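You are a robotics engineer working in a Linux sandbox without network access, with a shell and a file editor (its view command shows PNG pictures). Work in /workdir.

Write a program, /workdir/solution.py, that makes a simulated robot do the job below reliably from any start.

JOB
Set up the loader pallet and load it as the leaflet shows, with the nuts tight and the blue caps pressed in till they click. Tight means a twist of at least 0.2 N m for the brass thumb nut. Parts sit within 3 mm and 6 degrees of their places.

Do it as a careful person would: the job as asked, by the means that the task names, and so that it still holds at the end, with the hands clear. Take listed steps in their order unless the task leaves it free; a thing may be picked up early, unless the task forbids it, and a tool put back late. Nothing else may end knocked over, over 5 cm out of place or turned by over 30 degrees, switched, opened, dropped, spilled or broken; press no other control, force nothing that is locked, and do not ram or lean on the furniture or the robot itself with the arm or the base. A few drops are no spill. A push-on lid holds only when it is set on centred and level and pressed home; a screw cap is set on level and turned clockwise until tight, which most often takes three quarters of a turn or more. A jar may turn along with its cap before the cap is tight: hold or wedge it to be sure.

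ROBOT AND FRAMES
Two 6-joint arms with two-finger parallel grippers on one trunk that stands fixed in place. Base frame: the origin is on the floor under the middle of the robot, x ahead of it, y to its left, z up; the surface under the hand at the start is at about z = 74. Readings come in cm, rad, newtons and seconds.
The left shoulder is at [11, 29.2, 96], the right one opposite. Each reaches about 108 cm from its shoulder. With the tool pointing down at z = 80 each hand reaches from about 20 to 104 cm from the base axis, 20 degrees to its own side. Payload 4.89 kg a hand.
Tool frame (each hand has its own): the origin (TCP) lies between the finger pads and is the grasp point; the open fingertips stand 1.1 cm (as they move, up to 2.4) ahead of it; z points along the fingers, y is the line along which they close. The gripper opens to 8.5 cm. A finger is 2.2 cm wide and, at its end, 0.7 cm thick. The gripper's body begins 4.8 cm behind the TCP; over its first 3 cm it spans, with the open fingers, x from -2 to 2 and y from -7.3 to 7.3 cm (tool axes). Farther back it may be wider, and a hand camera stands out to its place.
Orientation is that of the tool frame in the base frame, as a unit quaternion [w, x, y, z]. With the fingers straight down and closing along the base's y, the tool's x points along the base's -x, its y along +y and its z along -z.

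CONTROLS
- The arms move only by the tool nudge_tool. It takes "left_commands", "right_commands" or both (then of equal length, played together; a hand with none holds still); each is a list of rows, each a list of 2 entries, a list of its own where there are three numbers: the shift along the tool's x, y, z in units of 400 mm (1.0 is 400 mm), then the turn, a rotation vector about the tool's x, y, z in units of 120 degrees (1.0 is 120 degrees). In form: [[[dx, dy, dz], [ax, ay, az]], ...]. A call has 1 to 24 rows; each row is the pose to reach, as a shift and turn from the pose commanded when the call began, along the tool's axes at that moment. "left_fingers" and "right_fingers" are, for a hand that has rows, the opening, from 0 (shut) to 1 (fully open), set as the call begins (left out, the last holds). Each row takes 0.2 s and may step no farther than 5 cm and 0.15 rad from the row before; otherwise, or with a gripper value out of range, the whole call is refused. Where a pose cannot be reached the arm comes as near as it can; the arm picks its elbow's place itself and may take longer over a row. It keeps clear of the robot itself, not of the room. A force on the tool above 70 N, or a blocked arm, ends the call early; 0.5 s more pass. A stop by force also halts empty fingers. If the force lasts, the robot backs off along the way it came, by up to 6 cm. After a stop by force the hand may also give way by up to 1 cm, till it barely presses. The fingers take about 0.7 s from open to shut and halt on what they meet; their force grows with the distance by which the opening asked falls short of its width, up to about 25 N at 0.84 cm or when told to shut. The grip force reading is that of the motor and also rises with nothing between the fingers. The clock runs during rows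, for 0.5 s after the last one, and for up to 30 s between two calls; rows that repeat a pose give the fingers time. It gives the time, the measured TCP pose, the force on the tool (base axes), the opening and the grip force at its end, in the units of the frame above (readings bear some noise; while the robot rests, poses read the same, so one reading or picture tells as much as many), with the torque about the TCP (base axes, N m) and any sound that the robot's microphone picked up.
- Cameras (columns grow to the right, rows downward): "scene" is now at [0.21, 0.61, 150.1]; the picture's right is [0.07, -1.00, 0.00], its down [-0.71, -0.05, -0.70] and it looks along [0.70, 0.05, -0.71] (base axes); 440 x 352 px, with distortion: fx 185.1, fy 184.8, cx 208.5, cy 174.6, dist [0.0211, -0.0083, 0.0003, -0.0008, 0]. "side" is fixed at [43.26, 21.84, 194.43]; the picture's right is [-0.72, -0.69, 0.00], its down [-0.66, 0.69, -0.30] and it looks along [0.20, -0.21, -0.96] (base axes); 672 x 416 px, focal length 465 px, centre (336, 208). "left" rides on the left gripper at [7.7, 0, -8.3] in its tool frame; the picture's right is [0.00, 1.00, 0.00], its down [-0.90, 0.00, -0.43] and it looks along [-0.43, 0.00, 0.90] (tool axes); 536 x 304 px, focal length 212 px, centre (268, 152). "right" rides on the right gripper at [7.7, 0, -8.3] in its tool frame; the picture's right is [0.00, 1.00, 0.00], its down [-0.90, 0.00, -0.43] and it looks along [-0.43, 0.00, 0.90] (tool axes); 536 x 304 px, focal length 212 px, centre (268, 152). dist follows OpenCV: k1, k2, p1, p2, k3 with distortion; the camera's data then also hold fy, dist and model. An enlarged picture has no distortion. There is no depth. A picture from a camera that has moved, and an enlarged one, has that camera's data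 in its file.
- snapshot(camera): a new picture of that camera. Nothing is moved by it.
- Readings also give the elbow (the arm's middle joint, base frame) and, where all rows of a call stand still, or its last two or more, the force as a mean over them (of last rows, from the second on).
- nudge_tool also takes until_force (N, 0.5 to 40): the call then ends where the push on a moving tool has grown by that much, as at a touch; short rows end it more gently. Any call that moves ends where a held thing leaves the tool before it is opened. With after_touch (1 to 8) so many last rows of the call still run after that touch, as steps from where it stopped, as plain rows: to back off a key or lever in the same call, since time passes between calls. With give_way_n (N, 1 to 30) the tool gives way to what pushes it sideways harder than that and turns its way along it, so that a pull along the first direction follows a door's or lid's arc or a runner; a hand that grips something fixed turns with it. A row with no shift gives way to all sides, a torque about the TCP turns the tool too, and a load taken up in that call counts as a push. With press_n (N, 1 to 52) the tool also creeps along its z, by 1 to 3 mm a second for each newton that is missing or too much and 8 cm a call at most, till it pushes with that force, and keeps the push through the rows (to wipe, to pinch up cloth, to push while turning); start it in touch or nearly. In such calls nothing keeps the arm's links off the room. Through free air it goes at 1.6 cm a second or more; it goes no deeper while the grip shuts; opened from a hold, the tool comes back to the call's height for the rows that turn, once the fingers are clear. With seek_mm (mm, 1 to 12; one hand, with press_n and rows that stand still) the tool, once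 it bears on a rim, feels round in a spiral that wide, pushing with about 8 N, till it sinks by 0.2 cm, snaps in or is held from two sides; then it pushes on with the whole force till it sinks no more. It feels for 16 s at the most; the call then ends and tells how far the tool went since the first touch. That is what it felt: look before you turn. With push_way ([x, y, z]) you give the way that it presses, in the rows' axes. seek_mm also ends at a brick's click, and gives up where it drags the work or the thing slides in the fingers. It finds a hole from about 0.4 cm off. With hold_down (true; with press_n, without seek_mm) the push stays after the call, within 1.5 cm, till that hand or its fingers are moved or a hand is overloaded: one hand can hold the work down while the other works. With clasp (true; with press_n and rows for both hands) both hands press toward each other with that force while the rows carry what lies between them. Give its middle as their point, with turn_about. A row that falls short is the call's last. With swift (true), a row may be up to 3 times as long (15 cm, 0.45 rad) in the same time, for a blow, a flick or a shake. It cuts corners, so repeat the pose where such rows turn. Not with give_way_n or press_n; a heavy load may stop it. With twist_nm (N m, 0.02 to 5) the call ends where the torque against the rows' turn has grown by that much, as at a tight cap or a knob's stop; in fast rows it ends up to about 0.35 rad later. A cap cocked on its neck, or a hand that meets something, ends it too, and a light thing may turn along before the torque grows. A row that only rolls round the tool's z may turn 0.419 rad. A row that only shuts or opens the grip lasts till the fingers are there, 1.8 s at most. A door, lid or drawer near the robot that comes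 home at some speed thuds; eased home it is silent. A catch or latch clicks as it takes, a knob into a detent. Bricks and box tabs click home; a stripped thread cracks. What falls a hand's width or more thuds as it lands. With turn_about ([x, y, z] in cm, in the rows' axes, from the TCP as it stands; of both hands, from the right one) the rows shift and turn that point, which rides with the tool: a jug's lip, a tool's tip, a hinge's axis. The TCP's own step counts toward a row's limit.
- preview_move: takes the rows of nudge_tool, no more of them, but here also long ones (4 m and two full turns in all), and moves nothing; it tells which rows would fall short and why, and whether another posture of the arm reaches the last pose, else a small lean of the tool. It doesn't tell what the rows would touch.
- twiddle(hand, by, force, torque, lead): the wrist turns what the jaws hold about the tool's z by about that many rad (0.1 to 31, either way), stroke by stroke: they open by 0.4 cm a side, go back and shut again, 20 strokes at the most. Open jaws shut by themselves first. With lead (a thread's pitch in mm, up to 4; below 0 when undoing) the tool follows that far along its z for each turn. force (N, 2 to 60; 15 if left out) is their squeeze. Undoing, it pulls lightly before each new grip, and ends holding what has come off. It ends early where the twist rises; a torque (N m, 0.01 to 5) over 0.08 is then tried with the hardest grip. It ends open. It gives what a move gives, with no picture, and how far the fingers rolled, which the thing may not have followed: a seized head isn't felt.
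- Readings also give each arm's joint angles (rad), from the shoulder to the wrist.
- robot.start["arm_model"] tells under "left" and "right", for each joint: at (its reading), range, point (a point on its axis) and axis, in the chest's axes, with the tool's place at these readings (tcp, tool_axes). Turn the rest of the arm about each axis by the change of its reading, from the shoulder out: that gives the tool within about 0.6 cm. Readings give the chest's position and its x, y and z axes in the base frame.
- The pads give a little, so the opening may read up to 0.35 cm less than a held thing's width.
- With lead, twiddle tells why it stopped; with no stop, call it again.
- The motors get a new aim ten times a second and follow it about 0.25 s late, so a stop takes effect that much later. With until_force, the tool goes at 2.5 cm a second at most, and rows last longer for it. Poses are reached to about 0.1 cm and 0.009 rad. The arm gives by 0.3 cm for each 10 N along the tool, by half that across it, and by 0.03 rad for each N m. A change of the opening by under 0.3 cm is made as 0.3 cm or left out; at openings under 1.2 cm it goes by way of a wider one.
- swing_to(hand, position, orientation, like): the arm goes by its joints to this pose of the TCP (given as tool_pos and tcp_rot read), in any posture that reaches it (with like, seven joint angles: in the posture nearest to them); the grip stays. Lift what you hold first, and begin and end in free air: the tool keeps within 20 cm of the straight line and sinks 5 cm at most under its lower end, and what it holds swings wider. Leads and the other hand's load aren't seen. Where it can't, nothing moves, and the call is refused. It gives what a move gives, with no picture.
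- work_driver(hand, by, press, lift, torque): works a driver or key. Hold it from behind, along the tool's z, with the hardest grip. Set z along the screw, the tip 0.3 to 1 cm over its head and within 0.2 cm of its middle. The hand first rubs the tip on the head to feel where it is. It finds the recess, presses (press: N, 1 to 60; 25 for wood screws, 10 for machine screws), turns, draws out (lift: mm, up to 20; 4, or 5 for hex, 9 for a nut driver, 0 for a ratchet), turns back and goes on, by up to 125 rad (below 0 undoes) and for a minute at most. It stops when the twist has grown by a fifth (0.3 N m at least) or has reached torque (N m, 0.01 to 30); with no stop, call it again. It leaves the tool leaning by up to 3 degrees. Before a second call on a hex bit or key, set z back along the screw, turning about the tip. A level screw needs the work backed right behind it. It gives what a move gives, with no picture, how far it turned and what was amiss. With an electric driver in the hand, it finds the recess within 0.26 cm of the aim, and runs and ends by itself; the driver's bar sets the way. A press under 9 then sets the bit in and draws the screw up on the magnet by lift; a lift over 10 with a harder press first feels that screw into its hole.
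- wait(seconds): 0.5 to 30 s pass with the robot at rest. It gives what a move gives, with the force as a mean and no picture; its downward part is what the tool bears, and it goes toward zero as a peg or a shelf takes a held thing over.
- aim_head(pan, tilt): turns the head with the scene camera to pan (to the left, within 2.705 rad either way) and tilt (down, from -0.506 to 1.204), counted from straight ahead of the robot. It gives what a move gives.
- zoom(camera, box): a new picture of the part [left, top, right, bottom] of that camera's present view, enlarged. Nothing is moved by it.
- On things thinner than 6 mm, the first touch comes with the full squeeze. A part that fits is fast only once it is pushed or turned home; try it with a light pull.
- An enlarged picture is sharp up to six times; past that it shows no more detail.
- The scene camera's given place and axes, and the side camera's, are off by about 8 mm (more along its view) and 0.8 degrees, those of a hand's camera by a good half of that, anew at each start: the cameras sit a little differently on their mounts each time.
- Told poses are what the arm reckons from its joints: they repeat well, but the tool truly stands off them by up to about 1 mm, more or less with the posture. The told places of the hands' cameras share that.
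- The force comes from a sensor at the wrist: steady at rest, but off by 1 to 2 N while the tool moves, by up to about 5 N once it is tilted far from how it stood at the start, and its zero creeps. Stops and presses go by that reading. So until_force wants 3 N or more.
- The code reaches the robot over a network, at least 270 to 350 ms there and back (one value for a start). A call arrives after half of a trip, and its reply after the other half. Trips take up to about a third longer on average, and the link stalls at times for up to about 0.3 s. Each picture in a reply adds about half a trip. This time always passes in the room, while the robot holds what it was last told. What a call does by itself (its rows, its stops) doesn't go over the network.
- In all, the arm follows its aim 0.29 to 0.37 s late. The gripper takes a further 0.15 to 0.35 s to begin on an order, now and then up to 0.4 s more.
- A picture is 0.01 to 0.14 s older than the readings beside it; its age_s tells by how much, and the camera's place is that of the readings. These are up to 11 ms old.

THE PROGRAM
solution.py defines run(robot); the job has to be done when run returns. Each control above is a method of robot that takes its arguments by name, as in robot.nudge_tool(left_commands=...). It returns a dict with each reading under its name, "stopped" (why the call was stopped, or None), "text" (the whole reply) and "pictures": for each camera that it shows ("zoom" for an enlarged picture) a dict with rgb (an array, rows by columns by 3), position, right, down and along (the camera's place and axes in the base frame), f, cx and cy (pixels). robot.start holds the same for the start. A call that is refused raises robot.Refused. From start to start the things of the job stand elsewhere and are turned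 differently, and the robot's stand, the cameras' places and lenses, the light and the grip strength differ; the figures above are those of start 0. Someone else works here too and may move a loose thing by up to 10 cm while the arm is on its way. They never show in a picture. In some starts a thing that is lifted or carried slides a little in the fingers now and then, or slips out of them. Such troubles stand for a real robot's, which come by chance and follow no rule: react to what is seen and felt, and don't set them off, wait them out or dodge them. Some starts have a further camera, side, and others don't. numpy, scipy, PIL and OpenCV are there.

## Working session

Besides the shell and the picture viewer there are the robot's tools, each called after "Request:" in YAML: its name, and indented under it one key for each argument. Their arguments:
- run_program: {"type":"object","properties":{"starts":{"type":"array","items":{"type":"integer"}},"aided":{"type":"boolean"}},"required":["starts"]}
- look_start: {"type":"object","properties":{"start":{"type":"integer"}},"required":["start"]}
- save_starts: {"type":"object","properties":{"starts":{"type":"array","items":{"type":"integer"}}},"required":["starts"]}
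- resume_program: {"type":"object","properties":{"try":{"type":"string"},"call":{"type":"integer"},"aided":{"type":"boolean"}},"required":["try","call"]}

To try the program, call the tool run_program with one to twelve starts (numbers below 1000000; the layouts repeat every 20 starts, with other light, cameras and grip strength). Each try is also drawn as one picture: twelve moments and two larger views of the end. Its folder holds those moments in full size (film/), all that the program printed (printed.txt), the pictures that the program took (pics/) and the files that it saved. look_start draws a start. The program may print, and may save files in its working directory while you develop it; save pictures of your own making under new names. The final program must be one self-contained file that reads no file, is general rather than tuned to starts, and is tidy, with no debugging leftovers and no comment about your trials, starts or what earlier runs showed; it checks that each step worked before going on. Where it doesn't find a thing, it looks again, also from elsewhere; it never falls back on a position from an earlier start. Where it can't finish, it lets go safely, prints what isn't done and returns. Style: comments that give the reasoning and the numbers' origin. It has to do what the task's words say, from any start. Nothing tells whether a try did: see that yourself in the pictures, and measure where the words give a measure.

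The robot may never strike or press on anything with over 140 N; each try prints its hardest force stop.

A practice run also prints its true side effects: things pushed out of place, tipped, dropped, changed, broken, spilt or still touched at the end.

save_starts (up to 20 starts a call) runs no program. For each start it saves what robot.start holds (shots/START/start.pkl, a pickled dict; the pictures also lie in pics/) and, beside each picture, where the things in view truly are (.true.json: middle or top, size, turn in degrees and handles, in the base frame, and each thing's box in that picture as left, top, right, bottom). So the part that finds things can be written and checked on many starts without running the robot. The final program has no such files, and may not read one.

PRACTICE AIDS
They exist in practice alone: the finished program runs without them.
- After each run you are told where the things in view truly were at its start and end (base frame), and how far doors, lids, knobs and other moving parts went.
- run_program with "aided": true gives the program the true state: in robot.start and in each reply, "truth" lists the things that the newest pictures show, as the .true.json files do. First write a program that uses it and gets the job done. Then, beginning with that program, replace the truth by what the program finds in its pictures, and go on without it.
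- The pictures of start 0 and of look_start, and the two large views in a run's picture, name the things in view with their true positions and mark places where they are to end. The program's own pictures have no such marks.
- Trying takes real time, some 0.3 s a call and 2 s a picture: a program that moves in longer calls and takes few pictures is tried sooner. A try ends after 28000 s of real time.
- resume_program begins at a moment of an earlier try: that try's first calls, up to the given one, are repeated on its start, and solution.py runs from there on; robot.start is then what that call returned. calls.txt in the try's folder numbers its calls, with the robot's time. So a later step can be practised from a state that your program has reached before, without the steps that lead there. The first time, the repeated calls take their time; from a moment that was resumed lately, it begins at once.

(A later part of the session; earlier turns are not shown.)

```bash
cd /workdir && ls -la . src dev && wc -l src/* && cat src/a_geometry.py
```

```text
.:
total 132
drwxr-xr-x  9 agent agent  4096 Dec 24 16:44 .
drwxr-xr-x 22 root  root   4096 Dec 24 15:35 ..
drwxr-xr-x  2 agent agent  4096 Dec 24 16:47 __pycache__
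drwxr-xr-x  2 agent agent  4096 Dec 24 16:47 dev
-rw-r--r--  1 agent agent 45869 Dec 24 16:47 main.py
drwxr-xr-x  2 agent agent  4096 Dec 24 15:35 pics
drwxr-xr-x 29 agent agent  4096 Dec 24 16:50 runs
drwxr-xr-x 22 agent agent  4096 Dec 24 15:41 shots
-rw-r--r--  1 agent agent 47344 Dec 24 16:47 solution.py
drwxr-xr-x  2 agent agent  4096 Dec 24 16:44 src
drwxr-xr-x  3 agent agent  4096 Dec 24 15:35 start0

dev:
total 84
drwxr-xr-x 2 agent agent 4096 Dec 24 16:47 .
drwxr-xr-x 9 agent agent 4096 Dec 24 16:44 ..
-rw-r--r-- 1 agent agent 2843 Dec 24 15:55 ba1.py
-rw-r--r-- 1 agent agent 3284 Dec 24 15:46 base.py
-rw-r--r-- 1 agent agent 1665 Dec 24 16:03 base2.py
-rw-r--r-- 1 agent agent 3056 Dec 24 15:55 geo.py
-rw-r--r-- 1 agent agent 1644 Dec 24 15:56 lathe.py
-rw-r--r-- 1 agent agent 1440 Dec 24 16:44 lib.py
-rwxr-xr-x 1 agent agent  188 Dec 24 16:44 mk.sh
-rw-r--r-- 1 agent agent  657 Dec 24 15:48 mont.py
-rw-r--r-- 1 agent agent 1092 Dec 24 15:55 prof.py
-rw-r--r-- 1 agent agent 1875 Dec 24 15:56 prof2.py
-rw-r--r-- 1 agent agent 1187 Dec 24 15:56 prof3.py
-rw-r--r-- 1 agent agent 1159 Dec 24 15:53 rect.py
-rw-r--r-- 1 agent agent  371 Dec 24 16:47 show.py
-rw-r--r-- 1 agent agent  908 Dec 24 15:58 sv.py
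-rw-r--r-- 1 agent agent 1113 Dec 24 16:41 t1.py
-rw-r--r-- 1 agent agent 1059 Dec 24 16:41 t2.py
-rw-r--r-- 1 agent agent  590 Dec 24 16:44 t3.py
-rw-r--r-- 1 agent agent 1181 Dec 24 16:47 t4.py
-rw-r--r-- 1 agent agent 1475 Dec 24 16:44 tail.py

src:
total 64
drwxr-xr-x 2 agent agent  4096 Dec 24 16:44 .
drwxr-xr-x 9 agent agent  4096 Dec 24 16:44 ..
-rw-r--r-- 1 agent agent 14016 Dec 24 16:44 a_geometry.py
-rw-r--r-- 1 agent agent 11979 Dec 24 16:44 b_vision.py
-rw-r--r-- 1 agent agent  8769 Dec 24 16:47 c_motion.py
-rw-r--r-- 1 agent agent  4325 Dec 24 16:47 d_scene.py
-rw-r--r-- 1 agent agent  6780 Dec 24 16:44 e_job.py
  336 src/a_geometry.py
  255 src/b_vision.py
  163 src/c_motion.py
   98 src/d_scene.py
  136 src/e_job.py
  988 total
"""Sets up the loader pallet and loads it in the leaflet's order.

Spacers, pocket plates, thumb nuts, finished hubs (back row), blue caps, cast
blanks (front row), lot marker.  Every part has an edge model that is fitted to
the hand cameras' pictures: to find it, to see how it lies in the fingers, and
to check it at its place.  Lengths are in cm, angles in rad, poses 4 x 4.
"""
import copy

import cv2
import numpy as np
from scipy import ndimage
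from scipy.spatial import cKDTree
from scipy.spatial.transform import Rotation


class Trouble(Exception):
    """A step did not work out; the caller may look again and repeat it."""


# ------------------------------------------------------------------- poses

UP = np.array([0.0, 0.0, 1.0])
DOWN = np.diag([-1.0, 1.0, -1.0, 1.0])   # fingers down, closing along y


def frame(position=(0, 0, 0), turn=(0, 0, 0)):
    """Pose, or array of poses, from positions and rotation vectors."""
    position, turn = np.broadcast_arrays(np.array(position, float), np.array(turn, float))
    pose = np.tile(np.eye(4), position.shape[:-1] + (1, 1))
    matrices = Rotation.from_rotvec(turn.reshape(-1, 3).copy()).as_matrix()
    pose[..., :3, :3] = matrices.reshape(position.shape + (3,))
    pose[..., :3, 3] = position
    return pose


def spin(yaw):
    return frame(turn=np.multiply.outer(yaw, UP))


def lean(tilt):
    """Tool orientation with the fingers leaning toward +x by tilt."""
    return frame(turn=np.multiply.outer(tilt, [0, -1, 0])) @ DOWN


def raised(pose, height):
    return frame(np.multiply.outer(height, UP)) @ pose


def invert(pose):
    return np.linalg.inv(pose)


def apply(pose, points):
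    return np.asarray(points, float) @ np.swapaxes(pose[..., :3, :3], -1, -2) + pose[..., None, :3, 3]


def spot(pose, point):
    return pose[..., :3, :3] @ np.asarray(point, float) + pose[..., :3, 3]


def turn_of(pose):
    return Rotation.from_matrix(pose[..., :3, :3]).as_rotvec()


def yaw_of(pose):
    return np.arctan2(pose[..., 1, 0], pose[..., 0, 0])


def tilt_of(pose):
    return np.arccos(np.clip(pose[..., 2, 2], -1, 1))


def wrap(angle):
    return (angle + np.pi) % (2 * np.pi) - np.pi


def length(vectors):
    return np.linalg.norm(vectors, axis=-1)


def unit(vectors):
    return vectors / (length(vectors)[..., None] + 1e-12)


def lattice(*axes):
    """All combinations of the axes' values, one to a row."""
    return np.stack(np.meshgrid(*axes, indexing='ij'), -1).reshape(-1, len(axes)).astype(float)


def span(half, step):
    count = int(round(half / step))
    return np.arange(-count, count + 1) * step


def ring_of(radius, count):
    angles = np.arange(count) * 2 * np.pi / count
    return radius * np.stack([np.cos(angles), np.sin(angles)], 1)


def rectangle(x0, x1, y0, y1):
    return [(x0, y0), (x1, y0), (x1, y1), (x0, y1)]


def along_loop(loop, step):
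    """Evenly spread points on a polygon's sides, and the sides' directions."""
    points, directions = [], []
    for a, b in zip(loop, np.roll(loop, -1, 0)):
        count = max(1, int(round(length(b - a) / step)))
        points.append(a + np.outer((np.arange(count) + 0.5) / count, b - a))
        directions.append(np.tile(unit(b - a), (count, 1)))
    return np.vstack(points), np.vstack(directions)


def at_height(points, z):
    return np.column_stack([points, np.full(len(points), float(z))])


# ------------------------------------------------------------------ shapes

class Section:
    """A plane region, shrunk by a hair so that its own border lies outside."""

    def __init__(self, loops):
        corners = np.vstack(loops)
        self.scale = min(100.0, 1500 / np.ptp(corners, axis=0).max())
        self.origin = corners.min(0) - 3 / self.scale
        size = np.ceil(np.ptp(corners, axis=0) * self.scale).astype(int) + 7
        mask = np.zeros(size[::-1], np.uint8)
        cv2.fillPoly(mask, [np.round((loop - self.origin) * self.scale).astype(np.int32) for loop in loops], 1)
        self.mask = cv2.erode(mask, np.ones((5, 5), np.uint8)) > 0

    def holds(self, a, b):
        rows, columns = self.mask.shape
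        column = np.clip(np.round((a - self.origin[0]) * self.scale), 0, columns - 1).astype(int)
        row = np.clip(np.round((b - self.origin[1]) * self.scale), 0, rows - 1).astype(int)
        return self.mask[row, column]


class Turned:
    """A solid of revolution about z; the profile lists (radius, height) anticlockwise."""

    def __init__(self, profile, at=(0, 0, 0)):
        self.profile, self.pose = np.array(profile, float), frame(at)
        solid_core = np.outer(self.profile[:, 0] == 0, [0.1, 0])   # the axis is no border
        self.section = Section([self.profile - solid_core])

    def contains(self, points):
        return self.section.holds(length(points[..., :2]), points[..., 2])

    def edges(self, eye):
        """The profile's circles, and the flanks' outlines as seen from the eye."""
        points, directions = [], []
        for (r, z), (r2, z2) in zip(self.profile, np.roll(self.profile, -1, 0)):
            if r > 0:
                circle = ring_of(r, int(np.clip(40 * r, 24, 64)))
                points.append(at_height(circle, z))
                directions.append(at_height(circle[:, ::-1] * [-1, 1] / r, 0))
            if z2 - z > 0.3:
                grazing = (r + (r2 - r) * (eye[2] - z) / (z2 - z)) / (length(eye[:2]) + 1e-6)
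                for side in (-1, 1) if abs(grazing) < 0.95 else ():
                    angle = np.arctan2(eye[1], eye[0]) + side * np.arccos(grazing)
                    a, b = np.array([[r, r, z], [r2, r2, z2]]) * [np.cos(angle), np.sin(angle), 1]
                    count = int((z2 - z) / 0.2)
                    points.append(a + np.outer((np.arange(count) + 0.5) / count, b - a))
                    directions.append(np.tile(unit(b - a), (count, 1)))
        return np.vstack(points), np.vstack(directions)

    def skin(self):
        outline = np.vstack([self.profile, along_loop(self.profile, 0.8)[0]])
        points = np.vstack([at_height(ring_of(r, int(14 * r) + 1), z) for r, z in outline])
        return points[np.unique(np.round(points / 0.25), axis=0, return_index=True)[1]]


class Slab:
    """Polygons (an outline, then its holes) drawn out from one height to another."""

    def __init__(self, loops, bottom, top, step, pose=np.eye(4)):
        self.loops = [np.array(loop, float) for loop in loops]
        self.bottom, self.top, self.step, self.pose = bottom, top, step, pose
        self.section = Section(self.loops)
        sides = [along_loop(loop, step) for loop in self.loops]
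        self.rim, self.rim_directions = (np.vstack(part) for part in zip(*sides))

    def contains(self, points):
        between = (points[..., 2] > self.bottom + 0.02) & (points[..., 2] < self.top - 0.02)
        return between & self.section.holds(points[..., 0], points[..., 1])

    def edges(self, eye):
        points = [at_height(self.rim, self.top), at_height(self.rim, self.bottom)]
        directions = [at_height(self.rim_directions, 0)] * 2
        if self.top - self.bottom > 2:
            for z in np.arange(self.bottom + self.step / 2, self.top, self.step):
                points.append(at_height(self.loops[0], z))
                directions.append(np.tile(UP, (len(self.loops[0]), 1)))
        return np.vstack(points), np.vstack(directions)

    def skin(self):
        low, high = self.loops[0].min(0), self.loops[0].max(0)
        face = lattice(np.arange(low[0], high[0], self.step), np.arange(low[1], high[1], self.step))
        face = face[self.section.holds(face[:, 0], face[:, 1])]
        levels = np.arange(self.top, self.bottom, -1.5)
        return np.vstack([at_height(face, self.top)] + [at_height(self.rim, z) for z in levels])


class Shape:
    """A rigid thing made of solids."""

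    # Steps along a line of sight: fine near the edge, then as far as the tallest part.
    STEPS = np.r_[np.arange(0.04, 0.5, 0.04), np.arange(0.5, 9, 0.15)]

    def __init__(self, *solids):
        self.solids = solids
        self.skin = np.vstack([apply(solid.pose, solid.skin()) for solid in solids])
        self.low, self.high = self.skin.min(0), self.skin.max(0)
        self.radius = length(self.skin[:, :2]).max()
        self.middle = np.array([0, 0, (self.low[2] + self.high[2]) / 2])

    def contains(self, points):
        return np.any([solid.contains(apply(invert(solid.pose), points)) for solid in self.solids], 0)

    def edges(self, eye):
        """Points on the edges that show from the eye, and the edges' directions."""
        points, directions = [], []
        for solid in self.solids:
            p, d = solid.edges(spot(invert(solid.pose), eye))
            points.append(apply(solid.pose, p))
            directions.append(d @ solid.pose[:3, :3].T)
        points, directions = np.vstack(points), np.vstack(directions)
        sight = points[:, None] + self.STEPS[:, None] * unit(eye - points)[:, None]
        shown = ~self.contains(sight).any(1)
        return points[shown], directions[shown]


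def cylinder(radius, bottom, top, at=(0, 0, 0)):
    return Turned([(0, bottom), (radius, bottom), (radius, top), (0, top)], at)


# The sizes below were measured in enlarged hand-camera pictures.  A part's
# origin is the middle of its underside.  The pallet's origin is on its top,
# amid the studs; x runs along it toward the ring, y toward the back row.
TABLE_Z = 74.0
PALLET_THICK, SPACER_HIGH, PLATE_THICK, HUB_HIGH = 1.2, 1.5, 0.5, 7.2
STUD_X, ROW_Y, STUD_HIGH, RING_X, RING_HIGH = 13.8, 4.4, 2.95, 17.9, 0.88
POCKETS_X = (-8.0, 0.0, 8.0)
POST = np.array([4.0, 2.8])
CAP_PLUG = 1.12                     # how far a clicked cap reaches into the hub
PALLET_OUTLINE = rectangle(-16.4, 19.95, -10.4, 10.4)
STUDS = [(x, y) for y in (ROW_Y, -ROW_Y) for x in (-STUD_X, STUD_X)]


def stud(at=(0, 0, 0)):
    return Turned([(0, 0), (0.4, 0), (0.4, STUD_HIGH - 0.1), (0.3, STUD_HIGH), (0, STUD_HIGH)], at)


def socket(at=(0, 0, 0)):
    return Turned([(1.26, 0), (1.69, 0), (1.69, RING_HIGH), (1.26, RING_HIGH)], at)


PLATE_BODY = Slab(
    [[(15.3, -1.8), (15.3, 1.8), (12, 4.2), (-12, 4.2), (-15.3, 1.8), (-15.3, -1.8), (-12, -4.2), (12, -4.2)]]
    + [ring_of(3.54, 4) + (x, 0) for x in POCKETS_X]
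    + [ring_of(0.463, 20) + (x, 0) for x in (-STUD_X, STUD_X)], 0, PLATE_THICK, 0.5)
PALLET_FITTINGS = [stud((x, y, 0)) for x, y in STUDS] + [socket((RING_X, 0, 0))]

SHAPES = {
    'spacer': Shape(Turned([(0.45, 0), (1, 0), (1, 1.43), (0.94, 1.5), (0.5, 1.5), (0.44, 1.44)])),
    'nut': Shape(Turned([(0.44, 0), (0.97, 0), (0.97, 0.5), (1.36, 0.53), (1.36, 1.54), (1.3, 1.6),
                         (0.48, 1.6), (0.43, 1.54)])),
    'cap': Shape(Turned([(0, 0), (0.93, 0), (0.95, CAP_PLUG), (1.48, CAP_PLUG), (1.48, 1.4), (0.69, 1.4),
                         (0.69, 2.9), (0, 2.9)])),
    'hub': Shape(Turned([(1, 0), (2.3, 0), (2.3, 2.6), (3.3, 2.6), (3.3, 3.3), (3.05, 3.6), (1.8, 3.63),
                         (1.6, 3.85), (1.6, 7.08), (1.5, 7.2), (1.1, 7.2), (1, 7.08)])),
    'blank': Shape(Turned([(0.95, 0), (2.28, 0), (2.34, 2.65), (3.34, 2.65), (3.35, 3.5), (1.9, 3.8),
                           (1.7, 4), (1.63, 7.15), (1.5, 7.3), (0.98, 7.3)])),
    'marker': Shape(cylinder(1.19, 0, 2.8), Slab([rectangle(-2, 2, -0.2, 0.2)], 2.8, 5.8, 0.3)),
    'plate': Shape(PLATE_BODY, *[cylinder(0.6, 0.5, 2.3, (*(side * POST), 0)) for side in (-1, 1)]),
    'pallet': Shape(Slab([PALLET_OUTLINE], -PALLET_THICK, 0, 0.6), *PALLET_FITTINGS),
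    'fittings': Shape(*PALLET_FITTINGS),
    'stud': Shape(stud()),
    'socket': Shape(socket()),
    # An A3 sheet that leans back on a stand; the origin is the middle of its lower edge.
    'leaflet': Shape(Slab([rectangle(-21.1, 21.1, 0, 29.7)], -0.2, 0, 1.0, frame(turn=(np.radians(58.5), 0, 0)))),
    'bin': Shape(Slab([rectangle(-7.4, 7.4, -11.4, 11.4)], 0, 12.5, 1.0)),
}


# ----------------------------------------------------------------- gripper

FULL_OPENING = 8.5
PAD_HALF = 1.1
# The hand camera in the tool frame as the robot's description gives it; its
# axes are the picture's right, down and the line of sight.
CAMERA_PITCH = np.arcsin(0.4303)
CAMERA_MOUNT = frame((7.7, 0, -8.29), (0, -CAMERA_PITCH, 0)) @ spin(np.pi / 2)


def fingertip(opening):
    """How far the tips stand ahead of the TCP: they swing on 5.7 cm links."""
    return np.sqrt(5.715 ** 2 - (opening / 2 - 0.5) ** 2) - 3.27


def hand_boxes(opening):
    """The gripper as boxes (low corner, high corner) in the tool frame; the fingers come first."""
    y, z = opening / 2, fingertip(opening)
    finger = [((-PAD_HALF, y, z - 3.8), (PAD_HALF, y + 0.7, z)),               # pad
              ((-PAD_HALF, y + 0.7, z - 4.3), (PAD_HALF, y + 1.3, z - 0.6)),   # its back
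              ((-2, y, -5), (2, y + 3.1, z - 4.2))]                            # knuckle
    other = [((a[0], -b[1], a[2]), (b[0], -a[1], b[2])) for a, b in finger]
    body = [((-2, -7.3, -11), (2, 7.3, -4.8)),         # outer links
            ((-3.8, -4.2, -22), (3.8, 4.2, -7.8)),     # housing
            ((-5.5, -1.8, -16), (0, 1.8, -8.3)),       # plug
            ((0, -2.3, -16), (9.8, 2.3, -7.4))]        # camera
    return np.array(finger + other + body, float)


def box_distance(points, boxes):
    """Distance from each point to the nearest box; below zero inside one."""
    nearest = np.inf
    for low, high in boxes:
        outside = np.maximum(low - points, points - high)
        nearest = np.minimum(nearest, length(np.maximum(outside, 0)) + np.minimum(outside.max(-1), 0))
    return nearest


def sight_blocked(eye, points, boxes):
    """Whether the line from the eye to each point passes through a box."""
    rate = 1 / (points - eye + 1e-9)
    blocked = np.zeros(points.shape[:-1], bool)
    for low, high in boxes:
        a, b = (low - eye) * rate, (high - eye) * rate
        enters, leaves = np.minimum(a, b).max(-1), np.maximum(a, b).min(-1)
        blocked |= (enters < leaves) & (leaves > 0) & (enters < 1)
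    return blocked
```

```bash
cd /workdir && cat src/b_vision.py
```

```text
# ---------------------------------------------------------------- pictures

def picture_pose(picture):
    pose = frame(picture['position'])
    axes = np.column_stack([picture['right'], picture['down'], picture['along']])
    pose[:3, :3] = Rotation.from_matrix(axes).as_matrix()
    return pose


def sample(image, pixels, outside=0):
    """Interpolated image values; pixel (0.5, 0.5) is the middle of the first one."""
    flat = (np.clip(pixels, -9, 9999) - 0.5).astype(np.float32).reshape(-1, 2)
    padded = np.zeros((len(flat) // 1024 + 1, 1024, 2), np.float32)   # remap wants a modest 2-D map
    padded.reshape(-1, 2)[:len(flat)] = flat
    values = cv2.remap(image, padded, None, cv2.INTER_LINEAR, borderValue=(outside,) * 4)
    return values.reshape((-1,) + image.shape[2:])[:len(flat)].reshape(pixels.shape[:-1] + image.shape[2:])


def gradients(image, blur):
    smooth = cv2.GaussianBlur(image, (0, 0), blur)
    return cv2.Sobel(smooth, -1, 1, 0) / 8, cv2.Sobel(smooth, -1, 0, 1) / 8


def edge_field(image, blur, sharpness=1.0):
    """Edge direction as (cos 2a, sin 2a), fading out where the step is faint.

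    The doubled angle makes dark-on-bright and bright-on-dark alike, as metal
    shows either way.  A step of about 7 % of the brightness counts half.
    """
    gx, gy = gradients(image, blur)
    xx, yy, xy = (gx * gx).mean(2), (gy * gy).mean(2), (gx * gy).mean(2)
    level = cv2.GaussianBlur(image.mean(2), (0, 0), 3 * blur)
    faint = (0.05 * level + 2.5) / (2.5 * np.hypot(blur, sharpness))
    return np.dstack([xx - yy, 2 * xy]) / (xx + yy + faint ** 2)[..., None]


def doubled(normals):
    return np.stack([normals[..., 0] ** 2 - normals[..., 1] ** 2, 2 * normals[..., 0] * normals[..., 1]], -1)


class View:
    """A picture with its camera.  A hand camera's view follows the arm's calibration."""

    def __init__(self, picture, arm=None):
        self.image = picture['rgb'].astype(np.float32)
        self.size = np.array(self.image.shape[1::-1])
        self.focal, self.centre = picture['f'], np.array([picture['cx'], picture['cy']])
        self.arm, self.tool, self.fingers = arm, picture_pose(picture), []
        if arm:
            # The picture gives the finer axes, the arm's reading the steadier place.
            self.tool = self.tool @ invert(CAMERA_MOUNT)
            self.tool[:3, 3] = arm.pose[:3, 3]
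            self.fingers = hand_boxes(arm.opening)[:6]
        self.gradients = gradients(self.image, 0.9)
        self.fields = {}

    def repainted(self, grey):
        """The same view with a grey picture in place of its own."""
        other = copy.copy(self)
        other.image = np.dstack([grey] * 3).astype(np.float32)
        other.gradients, other.fields = gradients(other.image, 0.9), {}
        return other

    @property
    def mount(self):
        return self.arm.mount if self.arm else np.eye(4)

    @property
    def camera(self):
        return self.tool @ self.mount

    @property
    def eye(self):
        return self.camera[:3, 3]

    def relative(self, pose):
        return invert(self.camera) @ pose

    def pixels(self, points):
        """Projects points that are given in the camera's frame."""
        return self.centre + self.focal * points[..., :2] / np.maximum(points[..., 2:], 0.1)

    def project(self, points):
        return self.pixels(apply(invert(self.camera), points))

    def detail(self, point):
        """Pixels to a cm at a point."""
        return self.focal / length(point - self.eye)

    def slant(self, points):
        return np.arccos(unit(self.eye - points)[..., 2])

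    def shows(self, points):
        """Whether points (camera frame) lie in the picture and clear of the fingers."""
        pixels = self.pixels(points)
        inside = np.all((pixels > 3) & (pixels < self.size - 3), -1)
        return inside & ~sight_blocked(self.mount[:3, 3], apply(self.mount, points), self.fingers)

    def edges(self, shape, relative):
        points, directions = shape.edges(invert(relative)[:3, 3])
        shown = self.shows(apply(relative, points))
        return points[shown], directions[shown], shown.mean()

    def outline(self, relative, points, directions):
        """Edge points in the picture, with their normals."""
        pixels = self.pixels(apply(relative, points))
        tangent = unit(self.pixels(apply(relative, points + 0.01 * directions)) - pixels)
        return pixels, tangent[..., ::-1] * [1, -1]

    def agreement(self, pixels, normals, blur):
        """How well the picture's edges follow an outline: 0 for chance, 1 at best."""
        blur = round(float(np.clip(blur, 0.8, 6)) * 2.5) / 2.5
        if blur not in self.fields:
            self.fields[blur] = edge_field(self.image, blur)
        return (sample(self.fields[blur], pixels) * doubled(normals)).sum(-1).mean(-1)

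    def snap(self, pixels, normals, reach):
        """Distance along each normal to a near and strong edge, and a weight for it."""
        offsets = np.linspace(-reach, reach, int(3 * reach) + 3)
        line = pixels[:, None] + offsets[:, None] * normals[:, None]
        gx, gy = (sample(g, line) for g in self.gradients)
        strength = length(gx * normals[:, None, :1] + gy * normals[:, None, 1:])
        before, middle, after = strength[:, :-2], strength[:, 1:-1], strength[:, 2:]
        merit = np.sqrt(middle) * (middle >= before) * (middle > after) * np.exp(-1.4 * (offsets[1:-1] / reach) ** 2)
        best = (np.arange(len(pixels)), merit.argmax(1))
        a, b, c = before[best], middle[best], after[best]
        fraction = np.clip(0.5 * (a - c) / np.minimum(a - 2 * b + c, -1e-6), -1, 1)
        weight = (merit[best] > 0) * b ** 2 / (b ** 2 + 5.0 ** 2)   # grain alone gives about 2
        return offsets[1:-1][best[1]] + fraction * (offsets[1] - offsets[0]), weight

    def score(self, shape, pose):
        """Agreement of a shape at a pose, and the share of its edges that is in sight."""
        relative = self.relative(pose)
        points, directions, share = self.edges(shape, relative)
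        if len(points) < 12:
            return 0.0, 0.0
        blur = 0.025 * self.detail(pose[:3, 3])
        return float(self.agreement(*self.outline(relative, points, directions), blur)), share

    def search(self, shape, poses, step):
        """The pose that agrees best out of many like ones, step apart, and its agreement."""
        relative = self.relative(poses)
        points, directions, _ = self.edges(shape, relative[len(poses) // 2])
        if len(points) < 12:
            return poses[len(poses) // 2], 0.0
        thin = slice(None, None, len(points) // 150 + 1)
        blur = 0.45 * step * self.detail(poses[len(poses) // 2][:3, 3])
        scores = np.concatenate([self.agreement(*self.outline(chunk, points[thin], directions[thin]), blur)
                                 for chunk in np.array_split(relative, len(poses) // 2000 + 1)])
        return poses[scores.argmax()], float(scores.max())


def solve(misfit, x, spread, tolerance):
    """Robust Gauss-Newton steps.  misfit gives (errors, weights); spread is how far x may be from 0."""
    for _ in range(4):
        errors, weights = misfit(x)
        slopes = np.column_stack([(misfit(x + 1e-4 * e)[0] - errors) / 1e-4 for e in np.eye(len(x))])
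        weighted = slopes.T * weights / (1 + (errors / tolerance) ** 2)
        x = x - np.linalg.solve(weighted @ slopes + np.diag(spread ** -2.0), weighted @ errors + x / spread ** 2)
    return x


def fit(views, shape, relatives, spread, reach, x=None):
    """Pulls a shape's edges onto the pictures' edges, from at most reach (cm) away.

    relatives(x) gives the shape's pose in each view's camera for the unknowns x.
    """
    spread = np.array(spread, float)
    x = np.zeros(len(spread)) if x is None else x
    for share in (1, 0.7, 0.45, 0.3, 0.2):
        targets = []
        for view, relative in zip(views, relatives(x)):
            points, directions, _ = view.edges(shape, relative)
            pixels, normals = view.outline(relative, points, directions)
            within = max(2.0, share * reach * view.focal / length(relative[:3, 3]))
            offsets, weights = view.snap(pixels, normals, within)
            targets.append((view, points, pixels + offsets[:, None] * normals, normals / within, weights))

        def misfit(x):
            errors = [((view.pixels(apply(relative, points)) - pixels) * normals).sum(1)
                      for (view, points, pixels, normals, _), relative in zip(targets, relatives(x))]
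            return np.concatenate(errors), np.concatenate([target[4] for target in targets])

        x = solve(misfit, x, spread, 0.3)
    return x


def varied(pose, change, pivot=(0, 0, 0)):
    """The pose shifted by change[:3] and turned about its pivot by change[3:], in the outer axes."""
    centre = spot(pose, pivot)
    return frame(centre + change[..., :3], change[..., 3:]) @ frame(-centre) @ pose


FIXED = 1e-4   # the spread of an unknown that is not to change


def refine(views, shape, pose, spread, reach):
    """Fits a pose; spread is for x, y, z and the three turns."""
    cameras = [invert(view.camera) for view in views]
    x = fit(views, shape, lambda x: [camera @ varied(pose, x, shape.middle) for camera in cameras], spread, reach)
    return varied(pose, x, shape.middle)


def shifts(pose, half, step, yaws=(0.0,)):
    """Poses on a level grid around a pose."""
    grid = lattice(span(half, step), span(half, step), [0], [0], [0], yaws)
    return varied(pose, grid)


class Ground:
    """A square grid in the base frame's x and y, on which pictures are laid out flat."""

    def __init__(self, low, high, step):
        self.step, self.low = step, np.array(low, float)
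        xs, ys = (np.arange(a, b, step) for a, b in zip(low, high))
        self.points = np.dstack(np.meshgrid(xs, ys))

    def at(self, z):
        return np.dstack([self.points, np.full(self.points.shape[:2], z)])

    def cells(self, points):
        index = np.round((points[..., :2] - self.low) / self.step).astype(int)
        index = np.clip(index, 0, np.array(self.points.shape[1::-1]) - 1)
        return index[..., 1], index[..., 0]

    def field(self, view, z, blur, usable):
        """The edge field of the view as it falls on the level z; usable masks the view."""
        pixels = view.project(self.at(z))
        pixel_size = (view.eye[2] - z) / view.focal / self.step
        image = view.image if pixel_size > 0.7 else cv2.GaussianBlur(view.image, (0, 0), 0.5 / pixel_size)
        field = edge_field(sample(image, pixels), max(blur / self.step, 0.6 * pixel_size), pixel_size)
        return field * (sample(usable, pixels) > 0.99)[..., None]

    def match(self, field, points, normals):
        """For each cell, the agreement of a flat outline whose origin is put there."""
        half = int(np.abs(points).max() / self.step) + 2
        kernel = np.zeros((2 * half + 1, 2 * half + 1, 2), np.float32)
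        index = np.round(points / self.step).astype(int) + half
        np.add.at(kernel, (index[:, 1], index[:, 0]), doubled(normals) / len(points))
        return sum(cv2.filter2D(np.ascontiguousarray(field[..., k]), -1, kernel[..., k],
                                borderType=cv2.BORDER_CONSTANT) for k in (0, 1))

    def match_turning(self, field, points, directions, yaws):
        """The best agreement of an outline over the yaws, and that yaw, for each cell."""
        turns = spin(yaws)[:, :2, :2]
        scores = np.array([self.match(field, points @ turn.T, (directions[:, ::-1] * [1, -1]) @ turn.T)
                           for turn in turns])
        return scores.max(0), yaws[scores.argmax(0)]

    def peaks(self, scores, least, apart):
        """Cells of the local maxima above least, best first."""
        top = (scores >= ndimage.maximum_filter(scores, int(2 * apart / self.step) + 1)) & (scores > least)
        return sorted(zip(*np.nonzero(top)), key=lambda cell: -scores[cell])
```

```bash
cd /workdir && cat src/c_motion.py
```

```text
# -------------------------------------------------------------------- arms

ROLL_LIMIT = 2.9      # the last joint ends at 3.05
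ROW_SHIFT, ROW_TURN, ROW_ROLL, ROWS = 4.4, 0.14, 0.4, 24   # just inside what nudge_tool takes
WOBBLE = 0.05         # how far the tool comes to rest from the commanded pose
ROOMY = 2.5           # more clearance than this counts for nothing


def box_clearance(poses, boxes, points, under):
    """For each pose, the gap between the boxes and those points that are not well under them."""
    gaps, inverses = np.full(len(poses), ROOMY), invert(poses)
    for box in boxes:
        corners = apply(poses, lattice(*np.transpose(box)))
        lowest = corners[..., 2].min(1) - under
        low, high = corners.min((0, 1)) - ROOMY, corners.max((0, 1)) + ROOMY
        low[2] = lowest.min()
        near = points[np.all((points > low) & (points < high), 1)]
        if len(near):
            distances = box_distance(apply(inverses, near), [box])
            gaps = np.minimum(gaps, np.where(near[:, 2] > lowest[:, None], distances, ROOMY).min(1))
        gaps[lowest < TABLE_Z] = -1
    return gaps


def straight(start, goal, shift=ROW_SHIFT, turn=ROW_TURN):
    """Rows from one pose to another, without the first."""
    change = np.r_[goal[:3, 3] - start[:3, 3], turn_of(goal @ invert(start))]
    count = int(max(length(change[:3]) / shift, length(change[3:]) / turn)) + 1
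    return varied(start, np.outer(np.arange(1, count + 1) / count, change))


class Arm:
    """One arm: its reach, its moves and its camera."""

    def __init__(self, robot, name):
        self.robot, self.name, self.side = robot, name, 1 if name == 'left' else -1
        self.mount = CAMERA_MOUNT
        self.held, self.hold = None, None   # the thing in the fingers and its pose in the tool frame
        self.read(robot.start)
        self.aim, self.doubt = self.pose, WOBBLE

        model, chest = robot.start['arm_model'][name], np.array(robot.start['chest position'])
        points, axes, tcp = np.array(model['point']), np.array(model['axis']), np.array(model['tcp'])
        self.shoulder = points[0] + chest
        self.upper, self.fore = (length(np.cross(points[a] - points[b], axes[1])) for a, b in ((3, 1), (4, 3)))
        self.offset = (points[5] - points[0]) @ axes[1]
        self.link, self.hand = np.abs(axes[5:] @ (tcp - points[5]))

    def read(self, reply):
        w, x, y, z = reply[self.name + '_tcp_rot']
        self.pose = frame(reply[self.name + '_tool_pos'], Rotation.from_quat([x, y, z, w]).as_rotvec())
        self.opening = min(reply[self.name + '_width'], FULL_OPENING)
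        self.force = np.array(reply[self.name + '_force'])
        self.twist = reply[self.name + '_moment'][2]
        return reply

    def posture(self, poses):
        """For tool poses: the reach to spare, the last joint's angle, the arm's heading and points on the wrist."""
        along = poses[..., :3, 2]
        wrist = poses[..., :3, 3] - self.hand * along
        out = wrist - self.shoulder
        radius = np.maximum(length(out[..., :2]), abs(self.offset) + 1)
        heading = np.arctan2(out[..., 1], out[..., 0]) - np.arcsin(self.offset / radius)
        across = spin(heading)[..., :3, 1]
        link = unit(np.cross(along, across))
        knee = wrist - self.link * link
        forearm_end = knee - self.offset * across
        # 0.4 cm short of straight keeps the elbow bent by 0.2 rad.
        spare = self.upper + self.fore - 0.4 - length(forearm_end - self.shoulder)
        roll = np.arctan2((np.cross(link, poses[..., :3, 0]) * along).sum(-1), -(link * poses[..., :3, 0]).sum(-1))
        return spare, roll, heading, np.stack([wrist, knee, forearm_end], -2)

    def reaches(self, poses):
        spare, roll, _, _ = self.posture(poses)
        return (spare > 0) & (np.abs(roll) < ROLL_LIMIT)

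    def drawn_in(self, poses):
        """The poses, moved toward the shoulder where they lie out of reach."""
        poses = poses.copy()
        for _ in range(3):
            spare, _, heading, _ = self.posture(poses)
            poses[..., :3, 3] += np.minimum(spare - 0.05, 0)[..., None] * spin(heading)[..., :3, 0]
        return poses

    def clearance(self, poses, opening, points, under=0.12):
        """For each pose, the gap between the points and the gripper or the wrist."""
        gaps = box_clearance(poses, hand_boxes(opening), points, under)
        joints = self.posture(poses)[3]
        tall = points[points[:, 2] > joints[..., 2].min() - 10]
        if len(tall):
            gaps = np.minimum(gaps, cKDTree(tall).query(joints)[0].min(-1) - 7)   # the housings' radius
        return np.minimum(gaps, joints[..., 2].min(-1) - 7 - TABLE_Z)

    def sweep(self, start, goal):
        """Rows between two poses that turn the way round which the last joint allows."""
        yaws, leans = [], []
        for pose in (start, goal):
            axis = np.cross(UP, -pose[:3, 2])
            leans.append(unit(axis) * np.arccos(np.clip(-pose[2, 2], -1, 1)))
            _, roll, heading, _ = self.posture(pose)
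            yaws.append(heading + roll + wrap(yaw_of(frame(turn=-leans[-1]) @ pose @ DOWN) - heading - roll))
        turn = np.hypot(yaws[1] - yaws[0], 1.2 * length(leans[1] - leans[0]))
        count = int(max(length(goal[:3, 3] - start[:3, 3]) / ROW_SHIFT, turn / ROW_TURN)) + 1
        position, yaw, tilt = (np.linspace(*ends, count + 1)[1:] for ends in ((start[:3, 3], goal[:3, 3]), yaws, leans))
        return frame(position, tilt) @ spin(yaw) @ DOWN

    def send(self, poses, opening=None, **options):
        """One call of nudge_tool.  Rows count from the commanded pose, so that is kept track of."""
        steps = invert(self.aim) @ np.array(poses)
        rows = np.stack([steps[:, :3, 3] / 40, turn_of(steps) / np.radians(120)], 1).tolist()
        if opening is not None:
            options[self.name + '_fingers'] = float(np.clip(opening / FULL_OPENING, 0, 1))
        reply = self.read(self.robot.nudge_tool(**{self.name + '_commands': rows}, **options))
        self.aim = poses[-1]
        if reply['stopped'] or 'press_n' in options:
            self.aim, self.doubt = self.pose, 2 * WOBBLE
        return reply

    def follow(self, poses, opening=None):
        """Moves through free air along the poses; tells whether the tool got to the last one."""
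        rows = []
        for start, goal in zip([self.aim, *poses], poses):
            rows.extend(straight(start, goal, 4.8, 0.147))
        way = length(np.diff([row[:3, 3] for row in [self.aim, *rows]], axis=0)).sum()
        for part in np.array_split(rows, (len(rows) - 1) // ROWS + 1):
            reply = self.send(part, opening)
            if reply['stopped']:
                raise Trouble(f'the {self.name} arm was stopped: {reply["stopped"]}')
        # The commanded pose is not told.  Its estimate drifts with the way gone, as
        # orientations read to 0.002 rad only, and each reading pulls it back.
        error = np.r_[self.pose[:3, 3] - self.aim[:3, 3], turn_of(self.pose @ invert(self.aim))]
        arrived = length(error[:3]) < 0.4
        self.doubt = np.hypot(self.doubt, 0.001 * way + 0.01) if arrived else 1.0
        gain = self.doubt ** 2 / (self.doubt ** 2 + WOBBLE ** 2)
        self.aim, self.doubt = varied(self.aim, gain * error), self.doubt * np.sqrt(1 - gain)
        return arrived

    def glide(self, goal, opening=None, shift=ROW_SHIFT):
        for _ in range(3):
            if self.follow(straight(self.aim, goal, shift), opening):
                return
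        raise Trouble(f'the {self.name} arm does not get to its pose')

    def feel(self, depth, force):
        """Goes straight down by depth or to a touch; tells whether it touched."""
        rows = straight(self.aim, raised(self.aim, -depth), max(0.3, depth / (ROWS - 1)))
        return bool(self.send(rows, until_force=force)['stopped'])

    def grip(self, opening):
        """Sets the fingers; a row that stands still lasts till they are there."""
        return self.send([self.aim] * 2, opening)

    def view(self, target=None, zoom=1.0):
        """A picture from the hand's camera, enlarged about a point."""
        if zoom <= 1:
            return View(self.robot.snapshot(camera=self.name)['pictures'][self.name], self)
        picture = self.robot.start['pictures'][self.name]
        size, point = np.array(picture['rgb'].shape[1::-1]), spot(invert(self.pose @ self.mount), target)
        middle = np.clip(size / 2 + picture['f'] * point[:2] / point[2], size / zoom / 2, size - size / zoom / 2)
        box = np.round(np.r_[middle - size / zoom / 2, middle + size / zoom / 2]).astype(int).tolist()
        return View(self.robot.zoom(camera=self.name, box=box)['pictures']['zoom'], self)
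```

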